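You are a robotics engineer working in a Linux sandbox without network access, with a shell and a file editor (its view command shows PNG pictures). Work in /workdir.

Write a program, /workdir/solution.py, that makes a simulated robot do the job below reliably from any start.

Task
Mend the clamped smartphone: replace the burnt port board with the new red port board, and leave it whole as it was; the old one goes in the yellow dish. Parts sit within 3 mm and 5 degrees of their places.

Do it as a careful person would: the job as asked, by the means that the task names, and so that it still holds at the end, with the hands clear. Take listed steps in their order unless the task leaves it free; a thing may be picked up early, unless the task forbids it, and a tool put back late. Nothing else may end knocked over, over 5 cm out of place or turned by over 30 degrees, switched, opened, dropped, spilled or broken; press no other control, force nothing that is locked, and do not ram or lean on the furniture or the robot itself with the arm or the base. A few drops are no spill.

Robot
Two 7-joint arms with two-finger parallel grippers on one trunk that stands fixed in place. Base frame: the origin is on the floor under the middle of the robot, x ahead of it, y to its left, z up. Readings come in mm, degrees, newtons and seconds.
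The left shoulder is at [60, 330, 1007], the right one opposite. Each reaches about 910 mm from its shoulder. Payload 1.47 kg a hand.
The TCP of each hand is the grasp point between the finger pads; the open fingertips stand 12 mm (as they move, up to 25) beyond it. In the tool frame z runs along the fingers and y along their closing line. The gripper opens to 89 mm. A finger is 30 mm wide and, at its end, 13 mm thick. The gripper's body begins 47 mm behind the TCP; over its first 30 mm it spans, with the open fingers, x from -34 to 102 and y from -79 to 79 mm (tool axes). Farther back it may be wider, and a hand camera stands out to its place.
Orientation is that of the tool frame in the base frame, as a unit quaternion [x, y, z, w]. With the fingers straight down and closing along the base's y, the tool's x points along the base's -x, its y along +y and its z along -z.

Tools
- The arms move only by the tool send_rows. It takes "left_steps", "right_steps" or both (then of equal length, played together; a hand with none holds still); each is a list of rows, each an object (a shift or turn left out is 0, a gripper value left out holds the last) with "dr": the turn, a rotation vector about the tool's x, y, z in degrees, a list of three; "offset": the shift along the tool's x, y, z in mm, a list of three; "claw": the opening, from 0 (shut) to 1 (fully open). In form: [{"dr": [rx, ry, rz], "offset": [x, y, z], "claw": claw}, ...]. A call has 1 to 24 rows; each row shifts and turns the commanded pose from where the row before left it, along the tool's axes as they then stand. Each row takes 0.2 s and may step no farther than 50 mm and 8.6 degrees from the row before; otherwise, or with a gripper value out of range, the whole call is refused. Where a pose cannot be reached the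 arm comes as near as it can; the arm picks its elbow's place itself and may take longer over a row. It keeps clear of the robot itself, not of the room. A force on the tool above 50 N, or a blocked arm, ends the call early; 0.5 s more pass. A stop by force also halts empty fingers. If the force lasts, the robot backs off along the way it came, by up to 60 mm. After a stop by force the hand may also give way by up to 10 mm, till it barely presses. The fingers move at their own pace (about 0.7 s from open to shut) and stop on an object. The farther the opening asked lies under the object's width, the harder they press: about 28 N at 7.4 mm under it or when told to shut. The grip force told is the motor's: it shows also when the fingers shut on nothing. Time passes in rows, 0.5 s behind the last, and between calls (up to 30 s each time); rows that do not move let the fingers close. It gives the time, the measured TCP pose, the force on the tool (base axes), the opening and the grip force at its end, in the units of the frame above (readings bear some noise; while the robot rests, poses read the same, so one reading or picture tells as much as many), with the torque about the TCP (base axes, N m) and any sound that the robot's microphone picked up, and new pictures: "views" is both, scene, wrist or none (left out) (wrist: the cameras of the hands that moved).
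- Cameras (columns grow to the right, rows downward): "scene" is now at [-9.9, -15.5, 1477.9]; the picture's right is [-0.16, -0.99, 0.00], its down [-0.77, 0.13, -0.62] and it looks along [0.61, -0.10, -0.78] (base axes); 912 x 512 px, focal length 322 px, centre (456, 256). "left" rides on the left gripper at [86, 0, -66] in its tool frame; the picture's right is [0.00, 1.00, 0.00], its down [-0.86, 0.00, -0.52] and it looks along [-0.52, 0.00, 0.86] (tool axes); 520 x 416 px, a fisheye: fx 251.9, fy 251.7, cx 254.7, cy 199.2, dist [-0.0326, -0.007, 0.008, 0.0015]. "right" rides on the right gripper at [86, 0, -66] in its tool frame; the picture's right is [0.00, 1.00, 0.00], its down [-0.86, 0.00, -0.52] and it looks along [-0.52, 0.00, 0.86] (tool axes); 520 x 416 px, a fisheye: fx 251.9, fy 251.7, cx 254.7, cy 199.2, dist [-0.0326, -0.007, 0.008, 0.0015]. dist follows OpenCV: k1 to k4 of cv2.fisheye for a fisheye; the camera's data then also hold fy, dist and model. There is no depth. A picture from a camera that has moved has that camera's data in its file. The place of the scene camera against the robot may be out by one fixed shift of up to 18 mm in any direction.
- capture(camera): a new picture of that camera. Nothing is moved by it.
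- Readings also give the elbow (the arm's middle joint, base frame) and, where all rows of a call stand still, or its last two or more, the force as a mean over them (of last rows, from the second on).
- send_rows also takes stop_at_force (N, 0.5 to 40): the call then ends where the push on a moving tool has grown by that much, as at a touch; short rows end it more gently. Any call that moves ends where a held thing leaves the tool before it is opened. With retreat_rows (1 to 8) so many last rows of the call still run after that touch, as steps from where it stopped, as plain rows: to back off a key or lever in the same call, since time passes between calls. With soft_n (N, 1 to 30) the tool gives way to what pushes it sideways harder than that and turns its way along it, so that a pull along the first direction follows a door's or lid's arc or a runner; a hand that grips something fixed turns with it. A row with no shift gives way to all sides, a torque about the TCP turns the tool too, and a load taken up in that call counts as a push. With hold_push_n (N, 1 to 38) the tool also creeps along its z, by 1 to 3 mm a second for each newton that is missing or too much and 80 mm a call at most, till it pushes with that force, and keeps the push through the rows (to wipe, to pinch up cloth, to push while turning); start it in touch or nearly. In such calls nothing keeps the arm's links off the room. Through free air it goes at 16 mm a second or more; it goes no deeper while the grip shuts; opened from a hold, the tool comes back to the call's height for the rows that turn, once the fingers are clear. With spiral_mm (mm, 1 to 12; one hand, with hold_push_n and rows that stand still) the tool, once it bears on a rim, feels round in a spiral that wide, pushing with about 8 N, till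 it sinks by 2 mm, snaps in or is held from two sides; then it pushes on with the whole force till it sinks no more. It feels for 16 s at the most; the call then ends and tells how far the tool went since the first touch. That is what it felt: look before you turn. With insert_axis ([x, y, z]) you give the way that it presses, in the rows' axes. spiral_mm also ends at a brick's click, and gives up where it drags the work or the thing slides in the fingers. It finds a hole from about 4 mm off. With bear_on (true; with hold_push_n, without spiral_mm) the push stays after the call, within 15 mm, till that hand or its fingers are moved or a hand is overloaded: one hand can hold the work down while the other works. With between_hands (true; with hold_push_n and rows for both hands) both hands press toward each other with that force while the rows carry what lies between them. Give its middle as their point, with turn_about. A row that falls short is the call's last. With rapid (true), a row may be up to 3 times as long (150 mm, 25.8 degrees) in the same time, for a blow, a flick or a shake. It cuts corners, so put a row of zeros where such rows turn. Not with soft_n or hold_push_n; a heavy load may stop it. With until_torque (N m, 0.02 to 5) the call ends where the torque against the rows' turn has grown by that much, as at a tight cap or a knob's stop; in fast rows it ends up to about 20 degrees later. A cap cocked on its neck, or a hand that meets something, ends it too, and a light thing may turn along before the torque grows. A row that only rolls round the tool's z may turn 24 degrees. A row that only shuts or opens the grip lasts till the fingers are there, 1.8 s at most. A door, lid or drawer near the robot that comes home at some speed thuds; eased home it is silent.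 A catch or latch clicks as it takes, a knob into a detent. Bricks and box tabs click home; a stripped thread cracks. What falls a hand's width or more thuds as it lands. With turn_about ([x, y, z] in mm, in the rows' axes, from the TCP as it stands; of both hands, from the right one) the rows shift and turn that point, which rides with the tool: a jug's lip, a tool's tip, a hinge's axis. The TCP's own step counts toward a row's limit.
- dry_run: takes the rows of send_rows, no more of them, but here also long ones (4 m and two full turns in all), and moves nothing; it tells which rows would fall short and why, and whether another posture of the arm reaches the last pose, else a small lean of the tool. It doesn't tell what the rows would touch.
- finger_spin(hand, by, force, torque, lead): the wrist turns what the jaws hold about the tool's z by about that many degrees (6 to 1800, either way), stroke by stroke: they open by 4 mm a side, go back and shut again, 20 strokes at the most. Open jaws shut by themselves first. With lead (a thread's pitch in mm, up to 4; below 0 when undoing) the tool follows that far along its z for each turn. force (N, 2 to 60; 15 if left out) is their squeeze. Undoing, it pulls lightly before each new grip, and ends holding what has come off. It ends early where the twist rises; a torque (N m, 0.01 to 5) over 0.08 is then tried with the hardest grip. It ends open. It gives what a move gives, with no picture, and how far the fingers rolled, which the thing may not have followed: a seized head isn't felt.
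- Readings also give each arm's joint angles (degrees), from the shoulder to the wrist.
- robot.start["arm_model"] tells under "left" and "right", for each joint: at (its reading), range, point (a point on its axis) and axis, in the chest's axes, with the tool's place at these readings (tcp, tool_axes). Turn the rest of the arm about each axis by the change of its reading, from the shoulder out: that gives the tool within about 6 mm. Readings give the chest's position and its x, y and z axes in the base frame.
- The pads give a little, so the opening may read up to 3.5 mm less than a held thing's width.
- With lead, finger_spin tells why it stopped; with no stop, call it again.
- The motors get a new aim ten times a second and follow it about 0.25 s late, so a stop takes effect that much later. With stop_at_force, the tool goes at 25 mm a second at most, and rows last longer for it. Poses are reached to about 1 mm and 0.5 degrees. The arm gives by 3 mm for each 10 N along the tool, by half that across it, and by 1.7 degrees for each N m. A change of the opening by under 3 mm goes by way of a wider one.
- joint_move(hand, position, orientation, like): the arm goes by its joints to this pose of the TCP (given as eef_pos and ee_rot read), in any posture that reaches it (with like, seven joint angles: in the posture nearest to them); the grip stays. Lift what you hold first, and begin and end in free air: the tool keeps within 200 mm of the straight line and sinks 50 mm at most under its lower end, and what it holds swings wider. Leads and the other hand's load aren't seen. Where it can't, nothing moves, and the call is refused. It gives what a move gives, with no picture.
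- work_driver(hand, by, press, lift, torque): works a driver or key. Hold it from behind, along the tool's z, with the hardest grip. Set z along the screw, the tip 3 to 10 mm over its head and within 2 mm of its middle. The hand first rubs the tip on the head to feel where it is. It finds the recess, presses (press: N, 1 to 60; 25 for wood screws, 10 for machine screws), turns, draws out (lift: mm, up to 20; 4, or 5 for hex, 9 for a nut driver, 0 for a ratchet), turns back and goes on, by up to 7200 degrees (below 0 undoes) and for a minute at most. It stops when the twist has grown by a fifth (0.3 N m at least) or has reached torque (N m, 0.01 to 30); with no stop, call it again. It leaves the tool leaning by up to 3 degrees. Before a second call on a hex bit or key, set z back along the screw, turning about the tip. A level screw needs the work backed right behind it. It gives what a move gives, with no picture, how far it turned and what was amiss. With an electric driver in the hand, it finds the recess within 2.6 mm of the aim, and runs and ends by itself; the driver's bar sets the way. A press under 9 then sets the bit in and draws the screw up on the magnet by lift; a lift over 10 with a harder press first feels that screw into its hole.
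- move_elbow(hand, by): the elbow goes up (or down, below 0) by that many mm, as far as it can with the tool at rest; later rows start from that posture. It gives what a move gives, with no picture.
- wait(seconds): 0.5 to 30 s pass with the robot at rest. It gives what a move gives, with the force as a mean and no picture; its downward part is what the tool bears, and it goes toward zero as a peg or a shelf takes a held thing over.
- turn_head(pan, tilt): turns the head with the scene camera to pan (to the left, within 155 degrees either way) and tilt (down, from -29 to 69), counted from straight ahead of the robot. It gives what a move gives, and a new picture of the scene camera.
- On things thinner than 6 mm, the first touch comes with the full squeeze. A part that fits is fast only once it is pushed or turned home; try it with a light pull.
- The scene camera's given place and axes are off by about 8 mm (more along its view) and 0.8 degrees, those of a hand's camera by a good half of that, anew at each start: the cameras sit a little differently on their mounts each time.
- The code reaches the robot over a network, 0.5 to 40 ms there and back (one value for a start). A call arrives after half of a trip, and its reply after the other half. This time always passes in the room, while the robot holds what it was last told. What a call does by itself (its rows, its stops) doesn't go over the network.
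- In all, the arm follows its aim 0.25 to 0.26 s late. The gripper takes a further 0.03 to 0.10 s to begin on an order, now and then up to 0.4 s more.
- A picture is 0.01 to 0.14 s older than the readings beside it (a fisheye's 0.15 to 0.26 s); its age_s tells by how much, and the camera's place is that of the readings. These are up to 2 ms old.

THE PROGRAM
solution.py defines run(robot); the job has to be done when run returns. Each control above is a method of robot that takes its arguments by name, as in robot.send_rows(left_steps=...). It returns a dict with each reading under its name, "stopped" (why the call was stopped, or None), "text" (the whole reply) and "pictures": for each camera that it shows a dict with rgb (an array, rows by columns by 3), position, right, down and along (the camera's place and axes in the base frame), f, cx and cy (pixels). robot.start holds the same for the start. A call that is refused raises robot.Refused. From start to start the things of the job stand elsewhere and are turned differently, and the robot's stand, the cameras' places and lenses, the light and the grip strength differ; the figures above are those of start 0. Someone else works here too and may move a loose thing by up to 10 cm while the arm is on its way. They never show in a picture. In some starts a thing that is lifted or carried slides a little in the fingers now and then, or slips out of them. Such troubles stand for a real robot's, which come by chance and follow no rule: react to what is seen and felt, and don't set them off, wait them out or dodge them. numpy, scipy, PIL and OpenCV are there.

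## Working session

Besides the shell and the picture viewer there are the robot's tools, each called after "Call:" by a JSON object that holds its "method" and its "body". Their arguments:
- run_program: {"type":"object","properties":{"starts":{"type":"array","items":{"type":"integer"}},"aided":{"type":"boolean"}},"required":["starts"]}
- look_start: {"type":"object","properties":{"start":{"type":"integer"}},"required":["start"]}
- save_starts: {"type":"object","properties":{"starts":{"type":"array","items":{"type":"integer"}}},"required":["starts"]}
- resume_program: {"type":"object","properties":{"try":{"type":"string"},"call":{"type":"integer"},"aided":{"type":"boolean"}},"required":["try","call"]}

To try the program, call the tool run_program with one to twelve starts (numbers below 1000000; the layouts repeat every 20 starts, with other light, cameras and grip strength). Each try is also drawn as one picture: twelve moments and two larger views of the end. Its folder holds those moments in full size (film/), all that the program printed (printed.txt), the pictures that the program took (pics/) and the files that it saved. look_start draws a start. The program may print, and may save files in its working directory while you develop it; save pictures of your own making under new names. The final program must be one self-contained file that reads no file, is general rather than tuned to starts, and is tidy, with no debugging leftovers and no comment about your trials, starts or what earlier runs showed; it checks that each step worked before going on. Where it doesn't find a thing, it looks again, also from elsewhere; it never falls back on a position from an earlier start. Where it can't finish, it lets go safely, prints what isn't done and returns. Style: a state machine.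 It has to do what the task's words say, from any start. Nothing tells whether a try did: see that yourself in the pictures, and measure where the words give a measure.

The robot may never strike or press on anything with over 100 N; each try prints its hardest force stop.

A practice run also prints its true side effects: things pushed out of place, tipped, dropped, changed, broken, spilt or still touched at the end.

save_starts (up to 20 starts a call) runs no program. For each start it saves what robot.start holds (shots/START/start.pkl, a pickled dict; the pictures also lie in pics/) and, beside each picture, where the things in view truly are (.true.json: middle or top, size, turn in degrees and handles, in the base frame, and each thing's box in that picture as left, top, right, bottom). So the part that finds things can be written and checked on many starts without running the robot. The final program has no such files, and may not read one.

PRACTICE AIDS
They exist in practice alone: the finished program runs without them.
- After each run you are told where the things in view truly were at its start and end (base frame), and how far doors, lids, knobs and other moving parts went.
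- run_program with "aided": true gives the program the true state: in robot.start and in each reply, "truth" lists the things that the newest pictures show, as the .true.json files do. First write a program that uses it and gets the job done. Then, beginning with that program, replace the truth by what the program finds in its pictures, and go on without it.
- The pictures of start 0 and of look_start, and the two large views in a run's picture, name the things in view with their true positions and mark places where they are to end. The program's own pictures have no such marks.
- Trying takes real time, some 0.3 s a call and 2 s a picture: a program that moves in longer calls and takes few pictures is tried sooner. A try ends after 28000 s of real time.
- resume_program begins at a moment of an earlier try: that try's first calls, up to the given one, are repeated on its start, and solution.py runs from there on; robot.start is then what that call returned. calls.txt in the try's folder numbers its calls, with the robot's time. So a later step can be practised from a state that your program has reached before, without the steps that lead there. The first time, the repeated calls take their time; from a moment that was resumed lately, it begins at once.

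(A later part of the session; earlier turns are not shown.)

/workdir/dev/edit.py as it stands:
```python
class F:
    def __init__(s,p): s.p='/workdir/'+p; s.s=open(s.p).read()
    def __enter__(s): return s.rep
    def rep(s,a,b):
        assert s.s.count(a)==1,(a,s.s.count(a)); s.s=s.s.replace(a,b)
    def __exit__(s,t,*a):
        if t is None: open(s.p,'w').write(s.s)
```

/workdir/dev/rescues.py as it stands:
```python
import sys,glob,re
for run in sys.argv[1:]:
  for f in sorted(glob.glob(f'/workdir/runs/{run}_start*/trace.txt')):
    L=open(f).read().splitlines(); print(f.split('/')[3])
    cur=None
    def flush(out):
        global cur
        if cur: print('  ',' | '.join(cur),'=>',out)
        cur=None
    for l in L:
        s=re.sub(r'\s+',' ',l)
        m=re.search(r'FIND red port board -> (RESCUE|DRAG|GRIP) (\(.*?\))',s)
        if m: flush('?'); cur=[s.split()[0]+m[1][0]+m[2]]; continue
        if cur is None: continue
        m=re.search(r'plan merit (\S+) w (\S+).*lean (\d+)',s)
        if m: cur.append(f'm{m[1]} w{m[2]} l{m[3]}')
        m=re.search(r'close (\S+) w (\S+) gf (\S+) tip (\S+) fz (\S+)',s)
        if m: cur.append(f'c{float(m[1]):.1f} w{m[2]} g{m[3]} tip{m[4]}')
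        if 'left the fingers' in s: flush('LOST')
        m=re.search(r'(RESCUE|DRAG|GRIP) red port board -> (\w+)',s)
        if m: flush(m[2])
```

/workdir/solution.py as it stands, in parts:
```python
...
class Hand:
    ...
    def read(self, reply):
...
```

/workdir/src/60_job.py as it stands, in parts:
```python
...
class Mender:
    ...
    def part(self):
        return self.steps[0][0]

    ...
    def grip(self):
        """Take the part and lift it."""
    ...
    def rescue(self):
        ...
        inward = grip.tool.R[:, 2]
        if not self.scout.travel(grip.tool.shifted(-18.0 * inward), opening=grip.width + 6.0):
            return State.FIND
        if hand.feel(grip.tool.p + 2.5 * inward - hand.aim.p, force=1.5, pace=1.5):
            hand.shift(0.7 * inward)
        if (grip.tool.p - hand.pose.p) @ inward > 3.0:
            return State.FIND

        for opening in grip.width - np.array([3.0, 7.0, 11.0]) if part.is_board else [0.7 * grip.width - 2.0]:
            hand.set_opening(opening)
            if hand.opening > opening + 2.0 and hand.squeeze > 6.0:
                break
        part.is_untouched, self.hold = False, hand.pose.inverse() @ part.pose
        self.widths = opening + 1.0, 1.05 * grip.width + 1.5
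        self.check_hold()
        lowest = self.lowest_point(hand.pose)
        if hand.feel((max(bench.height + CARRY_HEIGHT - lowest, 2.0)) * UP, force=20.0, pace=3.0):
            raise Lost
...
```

Call:
{"method": "run_program", "body": {"starts": [1,101,9,18,7,19,6,15], "aided": true}}

```text
start 1: the program ran to its end; ended at 828 s after 531 calls; force stops 0; side effects: none; picture: runs/048_start1/film.png
truly, at the start (base frame, mm): red port board middle [711.0, 97.0, 794.0], turned -64.0 degrees; back shell middle [601.0, 149.0, 807.0], turned -45.0 degrees; yellow dish top [757.0, -28.0, 784.0], turned -45.0 degrees
truly, at the end (base frame, mm): red port board middle [471.0, 174.0, 782.0], turned -45.0 degrees; back shell middle [601.0, 149.0, 807.0], turned -45.0 degrees; yellow dish top [757.0, -28.0, 784.0], turned -45.0 degrees; board rest middle [717.0, 85.0, 786.0], turned -70.0 degrees; felt cleaning pad middle [693.0, 326.0, 788.0]; white parts tray middle [799.0, 234.0, 790.0], turned -45.0 degrees; yellow dish middle [757.0, -28.0, 791.0], turned -45.0 degrees; tweezer leg middle [862.0, 177.0, 784.0], turned to -0.0 degrees (shut 0.0, open 4.0); charging board middle [951.0, 48.0, 788.0], turned -37.0 degrees; red scrap tray middle [905.0, 368.0, 800.0], turned -45.0 degrees; fitted battery middle [983.0, 90.0, 788.0], turned -37.0 degrees
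truly, parts that move: tweezer leg turns from 0 (shut) to 4 (open) degrees: -0 at the start, -0 to -0 on the way, -0 at the end
The red port board left the fingers.
The red port board left the fingers.
The red port board left the fingers.
The red port board left the fingers.
The red port board left the fingers.
The red port board left the fingers.
The red port board left the fingers.
The red port board left the fingers.
The red port board left the fingers.
The red port board left the fingers.
The red port board left the fingers.
The red port board left the fingers.
The red port board left the fingers.
The red port board left the fingers.
The red port board left the fingers.
The red port board left the fingers.
The red port board left the fingers.
The phone is mended and the burnt board lies in the dish.

start 101: the program ran to its end; ended at 793 s after 496 calls; force stops 0; side effects: none; picture: runs/048_start101/film.png
truly, at the start (base frame, mm): red port board middle [711.0, 97.0, 794.0], turned -64.0 degrees; back shell middle [601.0, 149.0, 807.0], turned -45.0 degrees; yellow dish top [757.0, -28.0, 784.0], turned -45.0 degrees; felt cleaning pad middle [693.0, 326.0, 788.0]; white parts tray middle [799.0, 234.0, 790.0], turned -45.0 degrees
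truly, at the end (base frame, mm): red port board middle [471.0, 172.0, 782.0], turned -50.0 degrees; back shell middle [601.0, 149.0, 807.0], turned -45.0 degrees; yellow dish top [757.0, -28.0, 784.0], turned -45.0 degrees; board rest middle [710.0, 97.0, 786.0], turned -65.0 degrees; felt cleaning pad middle [693.0, 326.0, 788.0]; white parts tray middle [799.0, 234.0, 790.0], turned -45.0 degrees; yellow dish middle [757.0, -28.0, 791.0], turned -45.0 degrees; charging board middle [951.0, 48.0, 788.0], turned -37.0 degrees; red scrap tray middle [905.0, 368.0, 800.0], turned -45.0 degrees; fitted battery middle [983.0, 90.0, 788.0], turned -37.0 degrees
truly, parts that move: tweezer leg turns from 0 (shut) to 4 (open) degrees: -0 at the start, -0 to -0 on the way, -0 at the end; left brown drawer slides from 0 (shut) to 340 (open) mm: 0 at the start, 0 to 0 on the way, 0 at the end
The red port board left the fingers.
The red port board left the fingers.
The red port board left the fingers.
The red port board left the fingers.
The red port board left the fingers.
The red port board left the fingers.
The red port board left the fingers.
The red port board left the fingers.
The red port board left the fingers.
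The red port board left the fingers.
The red port board left the fingers.
The red port board left the fingers.
The red port board left the fingers.
The red port board left the fingers.
The phone is mended and the burnt board lies in the dish.

start 9: the program ran to its end; ended at 833 s after 499 calls; force stops 0; side effects: none; picture: runs/048_start9/film.png
truly, at the start (base frame, mm): red port board middle [647.0, 14.0, 794.0], turned -23.0 degrees; back shell middle [530.0, 78.0, 807.0], turned -45.0 degrees; yellow dish top [686.0, -99.0, 784.0], turned -45.0 degrees; felt cleaning pad middle [622.0, 255.0, 788.0]; board rest middle [647.0, 14.0, 786.0], turned -23.0 degrees; yellow dish middle [686.0, -99.0, 791.0], turned -45.0 degrees
truly, at the end (base frame, mm): red port board middle [402.0, 103.0, 782.0], turned -45.0 degrees; back shell middle [530.0, 78.0, 807.0], turned -45.0 degrees; yellow dish top [686.0, -99.0, 784.0], turned -45.0 degrees; board rest middle [649.0, 12.0, 786.0], turned -23.0 degrees; felt cleaning pad middle [622.0, 255.0, 788.0]; white parts tray middle [728.0, 163.0, 790.0], turned -45.0 degrees; yellow dish middle [686.0, -99.0, 791.0], turned -45.0 degrees; precision screwdriver middle [867.0, 82.0, 788.0], turned 39.0 degrees; charging board middle [880.0, -23.0, 788.0], turned -37.0 degrees; fitted battery middle [912.0, 19.0, 788.0], turned -37.0 degrees; red scrap tray middle [834.0, 297.0, 800.0], turned -45.0 degrees; open phone middle [919.0, 29.0, 787.0], turned -37.0 degrees
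truly, parts that move: tweezer leg turns from 0 (shut) to 4 (open) degrees: -0 at the start, -0 to -0 on the way, -0 at the end; left brown drawer slides from 0 (shut) to 340 (open) mm: 0 at the start, 0 to 0 on the way, 0 at the end
The red port board left the fingers.
The red port board left the fingers.
The red port board left the fingers.
The red port board left the fingers.
The red port board left the fingers.
The red port board left the fingers.
The red port board left the fingers.
The red port board left the fingers.
The red port board left the fingers.
The red port board left the fingers.
The red port board left the fingers.
The phone is mended and the burnt board lies in the dish.

start 18: the program ran to its end; ended at 931 s after 553 calls; force stops 0; side effects: none; picture: runs/048_start18/film.png
truly, at the start (base frame, mm): red port board middle [640.0, 3.0, 794.0], turned -41.0 degrees; back shell middle [566.0, 113.0, 807.0], turned -45.0 degrees; yellow dish top [721.0, -63.0, 784.0], turned -45.0 degrees; felt cleaning pad middle [657.0, 290.0, 788.0]; board rest middle [640.0, 3.0, 786.0], turned -41.0 degrees
truly, at the end (base frame, mm): red port board middle [438.0, 137.0, 782.0], turned -46.0 degrees; back shell middle [566.0, 113.0, 807.0], turned -45.0 degrees; yellow dish top [721.0, -64.0, 784.0], turned -45.0 degrees; board rest middle [639.0, -1.0, 786.0], turned -41.0 degrees; felt cleaning pad middle [657.0, 290.0, 788.0]; white parts tray middle [764.0, 198.0, 790.0], turned -45.0 degrees; yellow dish middle [721.0, -64.0, 791.0], turned -45.0 degrees; tweezer leg middle [826.0, 142.0, 784.0], turned to -0.0 degrees (shut 0.0, open 4.0); precision screwdriver middle [902.0, 118.0, 788.0], turned 39.0 degrees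; charging board middle [916.0, 12.0, 788.0], turned -37.0 degrees; red scrap tray middle [870.0, 333.0, 800.0], turned -45.0 degrees; fitted battery middle [948.0, 55.0, 788.0], turned -37.0 degrees; open phone middle [955.0, 64.0, 787.0], turned -37.0 degrees
truly, parts that move: tweezer leg turns from 0 (shut) to 4 (open) degrees: -0 at the start, -0 to -0 on the way, -0 at the end; left brown drawer slides from 0 (shut) to 340 (open) mm: 0 at the start, 0 to 0 on the way, 0 at the end
The red port board left the fingers.
The red port board left the fingers.
The red port board left the fingers.
The red port board left the fingers.
The red port board left the fingers.
The red port board left the fingers.
The red port board left the fingers.
The red port board left the fingers.
The red port board left the fingers.
The red port board left the fingers.
The red port board left the fingers.
The red port board left the fingers.
The red port board left the fingers.
The red port board left the fingers.
The phone is mended and the burnt board lies in the dish.

start 7: the program ran to its end; ended at 892 s after 537 calls; force stops 0; side effects: none; picture: runs/048_start7/film.png
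truly, at the start (base frame, mm): red port board middle [552.0, 43.0, 794.0], turned -28.0 degrees; back shell middle [495.0, 113.0, 807.0], turned -45.0 degrees; yellow dish top [651.0, -63.0, 784.0], turned -45.0 degrees; board rest middle [552.0, 43.0, 786.0], turned -28.0 degrees; yellow dish middle [651.0, -63.0, 791.0], turned -45.0 degrees; felt cleaning pad middle [587.0, 290.0, 788.0]; white parts tray middle [693.0, 198.0, 790.0], turned -45.0 degrees
truly, at the end (base frame, mm): red port board middle [365.0, 137.0, 782.0], turned -45.0 degrees; back shell middle [495.0, 113.0, 807.0], turned -45.0 degrees; yellow dish top [651.0, -63.0, 784.0], turned -45.0 degrees; board rest middle [565.0, 43.0, 786.0], turned -26.0 degrees; yellow dish middle [651.0, -63.0, 791.0], turned -45.0 degrees; white parts tray middle [693.0, 198.0, 790.0], turned -45.0 degrees; felt cleaning pad middle [587.0, 290.0, 788.0]; precision screwdriver middle [831.0, 118.0, 788.0], turned 39.0 degrees; red scrap tray middle [799.0, 333.0, 800.0], turned -45.0 degrees; rubber work mat middle [923.0, 32.0, 781.0], turned -45.0 degrees
truly, parts that move: tweezer leg turns from 0 (shut) to 4 (open) degrees: -0 at the start, -0 to -0 on the way, -0 at the end
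The red port board left the fingers.
The red port board left the fingers.
The red port board left the fingers.
The red port board left the fingers.
The red port board left the fingers.
The red port board left the fingers.
The red port board left the fingers.
The red port board left the fingers.
The red port board left the fingers.
The red port board left the fingers.
The phone is mended and the burnt board lies in the dish.

start 19: the program ran to its end; ended at 741 s after 485 calls; force stops 0; side effects: none; picture: runs/048_start19/film.png
truly, at the start (base frame, mm): red port board middle [508.0, -2.0, 794.0], turned -63.0 degrees; back shell middle [460.0, 78.0, 807.0], turned -45.0 degrees; yellow dish top [615.0, -99.0, 784.0], turned -45.0 degrees; felt cleaning pad middle [551.0, 255.0, 788.0]; board rest middle [508.0, -2.0, 786.0], turned -63.0 degrees; yellow dish middle [615.0, -99.0, 791.0], turned -45.0 degrees; white parts tray middle [658.0, 163.0, 790.0], turned -45.0 degrees; steel tweezers middle [733.0, 116.0, 784.0], turned 50.0 degrees; tweezer leg middle [720.0, 106.0, 784.0], turned to -0.0 degrees (shut 0.0, open 4.0)
truly, at the end (base frame, mm): red port board middle [331.0, 103.0, 782.0], turned -45.0 degrees; back shell middle [460.0, 78.0, 807.0], turned -45.0 degrees; yellow dish top [615.0, -99.0, 784.0], turned -45.0 degrees; board rest middle [512.0, -6.0, 786.0], turned -61.0 degrees; yellow dish middle [615.0, -99.0, 791.0], turned -45.0 degrees; white parts tray middle [658.0, 163.0, 790.0], turned -45.0 degrees; felt cleaning pad middle [551.0, 255.0, 788.0]; precision screwdriver middle [796.0, 82.0, 788.0], turned 39.0 degrees; red scrap tray middle [764.0, 297.0, 800.0], turned -45.0 degrees; rubber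 work mat middle [887.0, -3.0, 781.0], turned -45.0 degrees
truly, parts that move: tweezer leg turns from 0 (shut) to 4 (open) degrees: -0 at the start, -0 to -0 on the way, -0 at the end
The red port board left the fingers.
The red port board left the fingers.
The red port board left the fingers.
The red port board left the fingers.
The red port board left the fingers.
The red port board left the fingers.
The red port board left the fingers.
The red port board left the fingers.
The red port board left the fingers.
The phone is mended and the burnt board lies in the dish.

start 6: the program ran to its end; ended at 1026 s after 591 calls; force stops 0; side effects: none; picture: runs/048_start6/film.png
truly, at the start (base frame, mm): red port board middle [533.0, -53.0, 794.0], turned -23.0 degrees; back shell middle [495.0, 42.0, 807.0], turned -45.0 degrees; yellow dish top [651.0, -134.0, 784.0], turned -45.0 degrees; felt cleaning pad middle [587.0, 219.0, 788.0]; board rest middle [533.0, -53.0, 786.0], turned -23.0 degrees; white parts tray middle [693.0, 127.0, 790.0], turned -45.0 degrees; yellow dish middle [651.0, -134.0, 791.0], turned -45.0 degrees
truly, at the end (base frame, mm): red port board middle [366.0, 67.0, 782.0], turned -43.0 degrees; back shell middle [495.0, 42.0, 807.0], turned -45.0 degrees; yellow dish top [651.0, -134.0, 784.0], turned -45.0 degrees; board rest middle [538.0, -56.0, 786.0], turned -24.0 degrees; white parts tray middle [693.0, 127.0, 790.0], turned -45.0 degrees; yellow dish middle [651.0, -134.0, 791.0], turned -45.0 degrees; felt cleaning pad middle [587.0, 219.0, 788.0]; precision screwdriver middle [831.0, 46.0, 788.0], turned 39.0 degrees; charging board middle [845.0, -59.0, 788.0], turned -37.0 degrees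; fitted battery middle [877.0, -16.0, 788.0], turned -37.0 degrees; red scrap tray middle [799.0, 262.0, 800.0], turned -45.0 degrees; open phone middle [884.0, -7.0, 787.0], turned -37.0 degrees; rubber work mat middle [923.0, -39.0, 781.0], turned -45.0 degrees
truly, parts that move: tweezer leg turns from 0 (shut) to 4 (open) degrees: -0 at the start, -0 to -0 on the way, -0 at the end; left brown drawer slides from 0 (shut) to 340 (open) mm: 0 at the start, 0 to 0 on the way, 0 at the end
The red port board left the fingers.
The red port board left the fingers.
The red port board left the fingers.
The red port board left the fingers.
The red port board left the fingers.
The red port board left the fingers.
The red port board left the fingers.
The red port board left the fingers.
The red port board left the fingers.
The red port board left the fingers.
The red port board left the fingers.
The phone is mended and the burnt board lies in the dish.

start 15: the program ran to its end; ended at 576 s after 382 calls; force stops 0; side effects: none; picture: runs/048_start15/film.png
truly, at the start (base frame, mm): red port board middle [646.0, 40.0, 794.0], turned -23.0 degrees; back shell middle [566.0, 113.0, 807.0], turned -45.0 degrees; yellow dish top [721.0, -64.0, 784.0], turned -45.0 degrees; board rest middle [646.0, 40.0, 786.0], turned -23.0 degrees; felt cleaning pad middle [658.0, 290.0, 788.0]; yellow dish middle [721.0, -64.0, 791.0], turned -45.0 degrees; white parts tray middle [764.0, 198.0, 790.0], turned -45.0 degrees
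truly, at the end (base frame, mm): red port board middle [439.0, 138.0, 782.0], turned -45.0 degrees; back shell middle [566.0, 113.0, 807.0], turned -45.0 degrees; yellow dish top [721.0, -64.0, 784.0], turned -45.0 degrees; board rest middle [651.0, 39.0, 786.0], turned -22.0 degrees; felt cleaning pad middle [658.0, 290.0, 788.0]; white parts tray middle [764.0, 198.0, 790.0], turned -45.0 degrees; yellow dish middle [721.0, -64.0, 791.0], turned -45.0 degrees; precision screwdriver middle [902.0, 117.0, 788.0], turned 39.0 degrees; charging board middle [916.0, 12.0, 788.0], turned -37.0 degrees; red scrap tray middle [870.0, 332.0, 800.0], turned -45.0 degrees; fitted battery middle [948.0, 54.0, 788.0], turned -37.0 degrees; open phone middle [955.0, 64.0, 787.0], turned -37.0 degrees
truly, parts that move: tweezer leg turns from 0 (shut) to 4 (open) degrees: -0 at the start, -0 to -0 on the way, -0 at the end; left brown drawer slides from 0 (shut) to 340 (open) mm: 0 at the start, 0 to 0 on the way, 0 at the end
The red port board left the fingers.
The red port board left the fingers.
The red port board left the fingers.
The red port board left the fingers.
The red port board left the fingers.
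The red port board left the fingers.
The red port board left the fingers.
The red port board left the fingers.
The phone is mended and the burnt board lies in the dish.
```

```bash
cd /workdir && for k in 1 101 9 18 7 19 6 15; do echo -n "$k: "; grep -h "ROUND" runs/048_start$k/trace.txt | awk '{printf "%s ",$5}'; echo; done; grep -h "STOP" runs/048_start*/trace.txt | grep -v "held thing" | cut -c1-150 | head; python3 dev/rescues.py 048 | grep -v "=> PARK" | sed 's/ | / /g; s/=> //' | cut -c1-140
```

```text
1: 2 2 2 7 2 2 4 3 
101: 3 3 2 2 2 5 4 2 
9: 4 3 2 4 3 2 2 3 
18: 3 2 4 2 2 3 5 3 
7: 2 3 3 2 4 2 9 2 
19: 5 3 2 4 2 3 2 2 
6: 5 2 8 2 3 3 2 2 
15: 2 2 2 2 2 2 2 2 
048_start1
   [320]R(118.3,63.6,5.0;-29.2) m0.77 w46.0 l4 c43.0 w43.6 g0.9 tip0.93 c39.0 w39.5 g3.2 tip1.33 c35.0 w34.9 g1.4 tip3.36 LOST
   [346]R(120.1,63.7,5.0;-29.0) m0.75 w46.0 l4 c43.0 w43.1 g1.7 tip0.97 c39.0 w39.8 g4.2 tip1.45 c35.0 w35.2 g3.6 tip3.59 LOST
   [373]R(122.9,63.7,5.0;-29.7) m0.74 w46.0 l4 c43.0 w43.7 g1.3 tip0.75 c39.0 w39.3 g1.4 tip1.21 c35.0 w35.9 g4.8 tip3.04 LOST
   [403]R(126.0,62.6,4.7;-30.9 t22.7) m0.57 w46.4 l6 DRAG
   [637]R(125.3,59.7,5.0;-30.0) m0.74 w46.0 l4 c43.0 w43.6 g1.5 tip0.83 c39.0 w39.5 g2.3 tip1.32 c35.0 w39.5 g11.6 tip1.42 LOST
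   [664]R(125.9,59.3,5.0;-29.7) m0.70 w46.0 l5 c43.0 w44.2 g1.6 tip1.23 c39.0 w40.5 g4.0 tip1.56 c35.0 w35.4 g4.6 tip3.84 LOST
   [755]R(101.7,14.9,3.3;-28.7 t22.3) m0.82 w46.0 l11 c43.0 w43.5 g1.3 tip0.07 c39.0 w40.7 g6.9 tip1.62 c35.0 w36.8 g8.2 tip2.81 LOST
048_start101
   [94]R(135.2,54.9,5.0;-31.2) m0.66 w46.0 l6 c43.0 w42.9 g3.9 tip1.3 c39.0 w42.9 g15.1 tip1.6 LOST
   [190]R(104.2,58.5,5.0;-14.2) m0.84 w46.0 l0 c43.0 w44.8 g4.2 tip-0.48 c39.0 w39.3 g0.4 tip2.24 c35.0 w35.3 g0.6 tip2.22 LOST
   [492]R(128.9,74.9,0.0;-18.2) m0.59 w46.0 l9 c43.0 w44.5 g5.7 tip1.98 c39.0 w39.5 g3.1 tip2.47 c35.0 w34.9 g0.0 tip5.11 LOST
   [518]R(134.0,74.3,0.0;-16.0) m0.52 w46.0 l11 c43.0 w41.6 g0.5 tip2.85 c39.0 w41.6 g0.8 tip3.24 c35.0 w33.2 g1.6 tip4.91 LOST
   [547]R(138.7,73.0,0.0;-13.2) m0.45 w46.0 l13 c43.0 w44.8 g4.3 tip2.94 c39.0 w38.7 g0.4 tip4.22 c35.0 w37.9 g0.2 tip5.16 LOST
   [645]R(95.0,31.3,5.0;-19.2) m0.83 w46.0 l0 FIND
048_start15
048_start18
   [84]R(124.3,-48.6,5.0;1.3) m0.87 w46.0 l0 c43.0 w44.8 g7.9 tip-0.18 c39.0 w42.3 g0.0 tip2.2 c35.0 w34.9 g1.6 tip2.79 LOST
   [229]R(117.3,-6.1,5.0;16.1) m0.87 w46.0 l0 c43.0 w45.0 g7.8 tip-0.15 LOST
   [255]R(116.9,-6.2,5.0;16.3) m0.87 w46.0 l0 c43.0 w33.5 g0.8 tip2.18 c39.0 w39.2 g1.5 tip1.74 c35.0 w35.6 g1.2 tip2.05 LOST
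   [665]R(115.2,15.5,0.8;-169.9 t7.3) m0.84 w46.1 l0 c14.0 w13.7 g0.2 tip1.07 c10.0 w9.6 g0.2 tip1.43 c6.0 w6.0 g0.1 tip1.61 LOST
   [732]R(-108.5,-74.4,0.0;0.6) m0.99 w17.0 l0 c14.0 w17.1 g10.4 tip-0.47 TURN_OVER
   [858]R(139.1,4.4,2.3;8.3 t14.8) m0.55 w46.0 l9 c43.0 w43.3 g1.1 tip0.74 c39.0 w40.0 g0.1 tip0.82 c35.0 w35.9 g2.8 tip0.92 LOST
048_start19
   [77]R(78.1,-35.8,5.0;-22.3) m0.00 w46.0 l0 DRAG
   [108]R(76.4,-44.1,4.1;-17.7 t30.0) m0.15 w46.0 l2 DRAG
   [140]R(79.0,-68.1,0.0;-19.2) m0.00 w46.0 l0 DRAG
   [367]R(72.5,-43.5,4.8;-17.9 t31.0) m0.15 w46.0 l1 DRAG
   [402]R(76.2,-60.5,0.0;-15.5) m0.00 w46.0 l0 DRAG
   [550]R(89.4,-50.3,4.9;6.6 t15.4) m0.82 w17.0 l14 c14.0 w13.3 g0.0 tip2.69 c10.0 w10.4 g0.0 tip2.42 c6.0 w3.7 g0.2 tip2.82 LOST
048_start6
   [88]R(100.6,-5.2,3.7;4.3 t13.0) m0.86 w17.2 l6 c14.2 w14.4 g0.1 tip-0.06 c10.2 w8.7 g1.6 tip0.83 c6.2 w3.3 g11.2 tip0.39 LOST
   [236]R(-110.2,-72.6,0.0;0.3) m0.99 w17.0 l0 c14.0 w17.5 g10.9 tip-0.28 TURN_OVER
   [434]R(80.4,-20.4,5.0;23.1) m0.00 w46.0 l0 DRAG
   [464]R(81.4,-18.6,5.0;23.1) m0.00 w46.0 l0 DRAG
   [499]R(82.9,-15.8,4.3;22.0 t27.7) m0.22 w46.0 l1 DRAG
   [527]R(81.7,-11.5,3.2;21.8 t18.2) m0.29 w17.2 l9 DRAG
   [558]R(82.4,-8.6,3.0;21.5 t15.3) m0.56 w17.2 l8 c14.2 w12.8 g1.7 tip1.56 c10.2 w10.7 g2.6 tip1.86 c6.2 w5.3 g0.0 tip1.51 LOST
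   [579]R(81.5,-5.1,0.0;20.4) m0.00 w46.0 l0 DRAG
   [817]R(85.8,-55.5,5.0;17.6) m0.00 w46.0 l0 DRAG
048_start7
   [149]R(110.4,-31.6,3.2;17.0 t25.9) m0.75 w46.0 l13 c43.0 w44.6 g3.9 tip0.68 c39.0 w39.6 g25.1 tip1.47 c35.0 w39.2 g10.3 tip0.42 LOST
   [251]R(90.1,15.3,5.0;19.7) m0.61 w17.0 l0 FIND
   [400]R(81.6,-31.1,5.0;18.4) m0.00 w46.0 l0 DRAG
   [428]R(83.5,-38.1,4.1;19.7 t25.2) m0.07 w46.0 l1 DRAG
   [609]R(79.5,17.5,2.5;20.0 t20.9) m0.00 w46.0 l0 DRAG
   [643]R(80.0,17.7,3.5;20.1 t20.3) m0.00 w46.0 l0 DRAG
   [671]R(81.0,20.2,2.2;19.5 t17.4) m0.02 w17.2 l9 DRAG
   [698]R(81.1,20.5,2.3;19.6 t15.9) m0.13 w17.2 l8 DRAG
   [725]R(81.0,20.3,2.7;19.6 t17.4) m0.44 w17.2 l9 c14.2 w14.0 g3.6 tip1.14 c10.2 w11.4 g1.8 tip2.88 c6.2 w8.8 g8.5 tip4.44 LOST
   [748]R(82.2,17.9,3.9;18.6 t26.2) m0.07 w46.0 l0 DRAG
   [781]R(79.6,36.7,0.0;19.9) m0.00 w46.0 l0 DRAG
048_start9
   [84]R(115.6,56.2,5.0;35.6) m0.87 w46.0 l0 c43.0 w45.0 g5.0 tip-0.44 c39.0 w40.2 g2.8 tip0.24 c35.0 w39.7 g11.2 tip0.39 LOST
   [387]R(149.0,7.9,1.6;-170.8 t19.9) m0.00 w46.1 l0 DRAG
   [411]R(149.6,-20.1,0.0;-167.5) m0.99 w17.0 l0 c14.0 w17.2 g8.8 tip-0.36 TURN_OVER
   [556]R(109.8,59.3,3.5;22.0 t24.0) m0.76 w46.0 l12 c43.0 w43.0 g0.7 tip0.78 c39.0 w39.9 g2.5 tip0.99 c35.0 w35.8 g2.3 tip2.65 LOST
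   [780]R(122.8,15.9,5.0;20.8) m0.85 w46.0 l0 FIND
```

```bash
cd /workdir && cat > /tmp/e4.py <<'EOF'
exec(open('dev/edit.py').read())
with F('src/60_job.py') as rep:
    rep('''        for opening in grip.width - np.array([3.0, 7.0, 11.0]) if part.is_board else [0.7 * grip.width - 2.0]:
''','''        least = 0.7 * grip.width - 2.0
        for opening in np.arange(grip.width - 3.0, least, -4.0) if part.is_board else [least]:
''')
EOF
python3 /tmp/e4.py && dev/mk.sh dev/trace.py dev/drop.py && python3 -c "import ast;ast.parse(open('solution.py').read())"; cat dev/verify.py | head -40
```

```text
# verify.py RUNNO : last picture showing each inner part in its seat, against the first one that showed that seat
exec(open('/workdir/dev/env.py').read())
from multiprocessing import Pool
PARTS=[('board',OLD_BOARD,NEW_BOARD,-49.0),('speaker',SPEAKER,SPEAKER,-48.3),('battery',BATTERY,BATTERY,-7.0),('aerial',AERIAL,AERIAL,41.1)]
def one(run):
    k=int(run.split('start')[1]); t=json.load(open(f'/workdir/shots/{k%20}/pics/000_scene.true.json')); t=t if isinstance(t,list) else t.get('things',t)
    ph=Pose.flat(*[x for x in t if 'shell' in x['name']][0]['centre'][:2],780.3,-45)
    vs=[]
    for f in sorted(glob.glob(run+'/pics/*_left.png'),key=lambda f:int(os.path.basename(f).split('_')[0]))[1:]:
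        d=json.load(open(f[:-4]+'.json')); d['rgb']=cv2.imread(f)[...,::-1].copy(); vs.append(View(d,89))
    poses=[]
    for v in vs[1:7]:
        p=spot(v,CLOSED_PHONE,ph.p,25.0,3.0,[-45],count=1)[0][1]; p=fit([v],CLOSED_PHONE,p,LIFTED,(8,5,3,2)).pose; poses.append(fit([v],CLOSED_PHONE,p,FREE,(3,2,1)).pose)
    mount,ph,_=calibrate(vs[1:7],poses,780.3)
    for v in vs: v.camera=v.given.nudged(mount)
    out=run.split('/')[-1]; ims=[]
    for name,a,b,y in PARTS:
        seat=ph@Pose([0,y,DECK_HEIGHT]); seen={}
        for shape,order in ((a,range(8,len(vs))),(b,range(len(vs)-1,8,-1))):
            for i in order:
                v=vs[i]; rel=seat.inverse().apply(v.tool.p)
                if np.hypot(*rel[:2])>90 or not 25<rel[2]<55: continue
                s=fit([v],shape,seat,FLAT,(3,2,1,0.8))
                if s.support>0.75 and s.in_view>0.6 and colour_miss(v,shape,s.pose)<0.3: seen[len(seen)]=(i,s.pose); break
        if len(seen)<2 or seen[1][0]<len(vs)/2.6: out+=f' {name} NOT SEEN'; ims.append(np.zeros((150,150,3))); continue
        c=seen[0][1].change_to(seen[1][1]); out+=f' | {name} {np.hypot(*c[:2]):.1f}mm {c[5]:+.1f}d'
        if name in('board','aerial'):
            X,Y=np.meshgrid(np.arange(-40,40,.6),np.arange(75,-75,-.6)); ims.append(vs[seen[1][0]].colours(ph.apply(np.stack([X,Y,0*X+27],-1))))
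    return out,ims
R=Pool(6).map(one,sorted(glob.glob(f'/workdir/runs/{sys.argv[1]}_*')))
for o,_ in R: print(o)
save('verify',[i for _,ims in R for i in ims],12)
```

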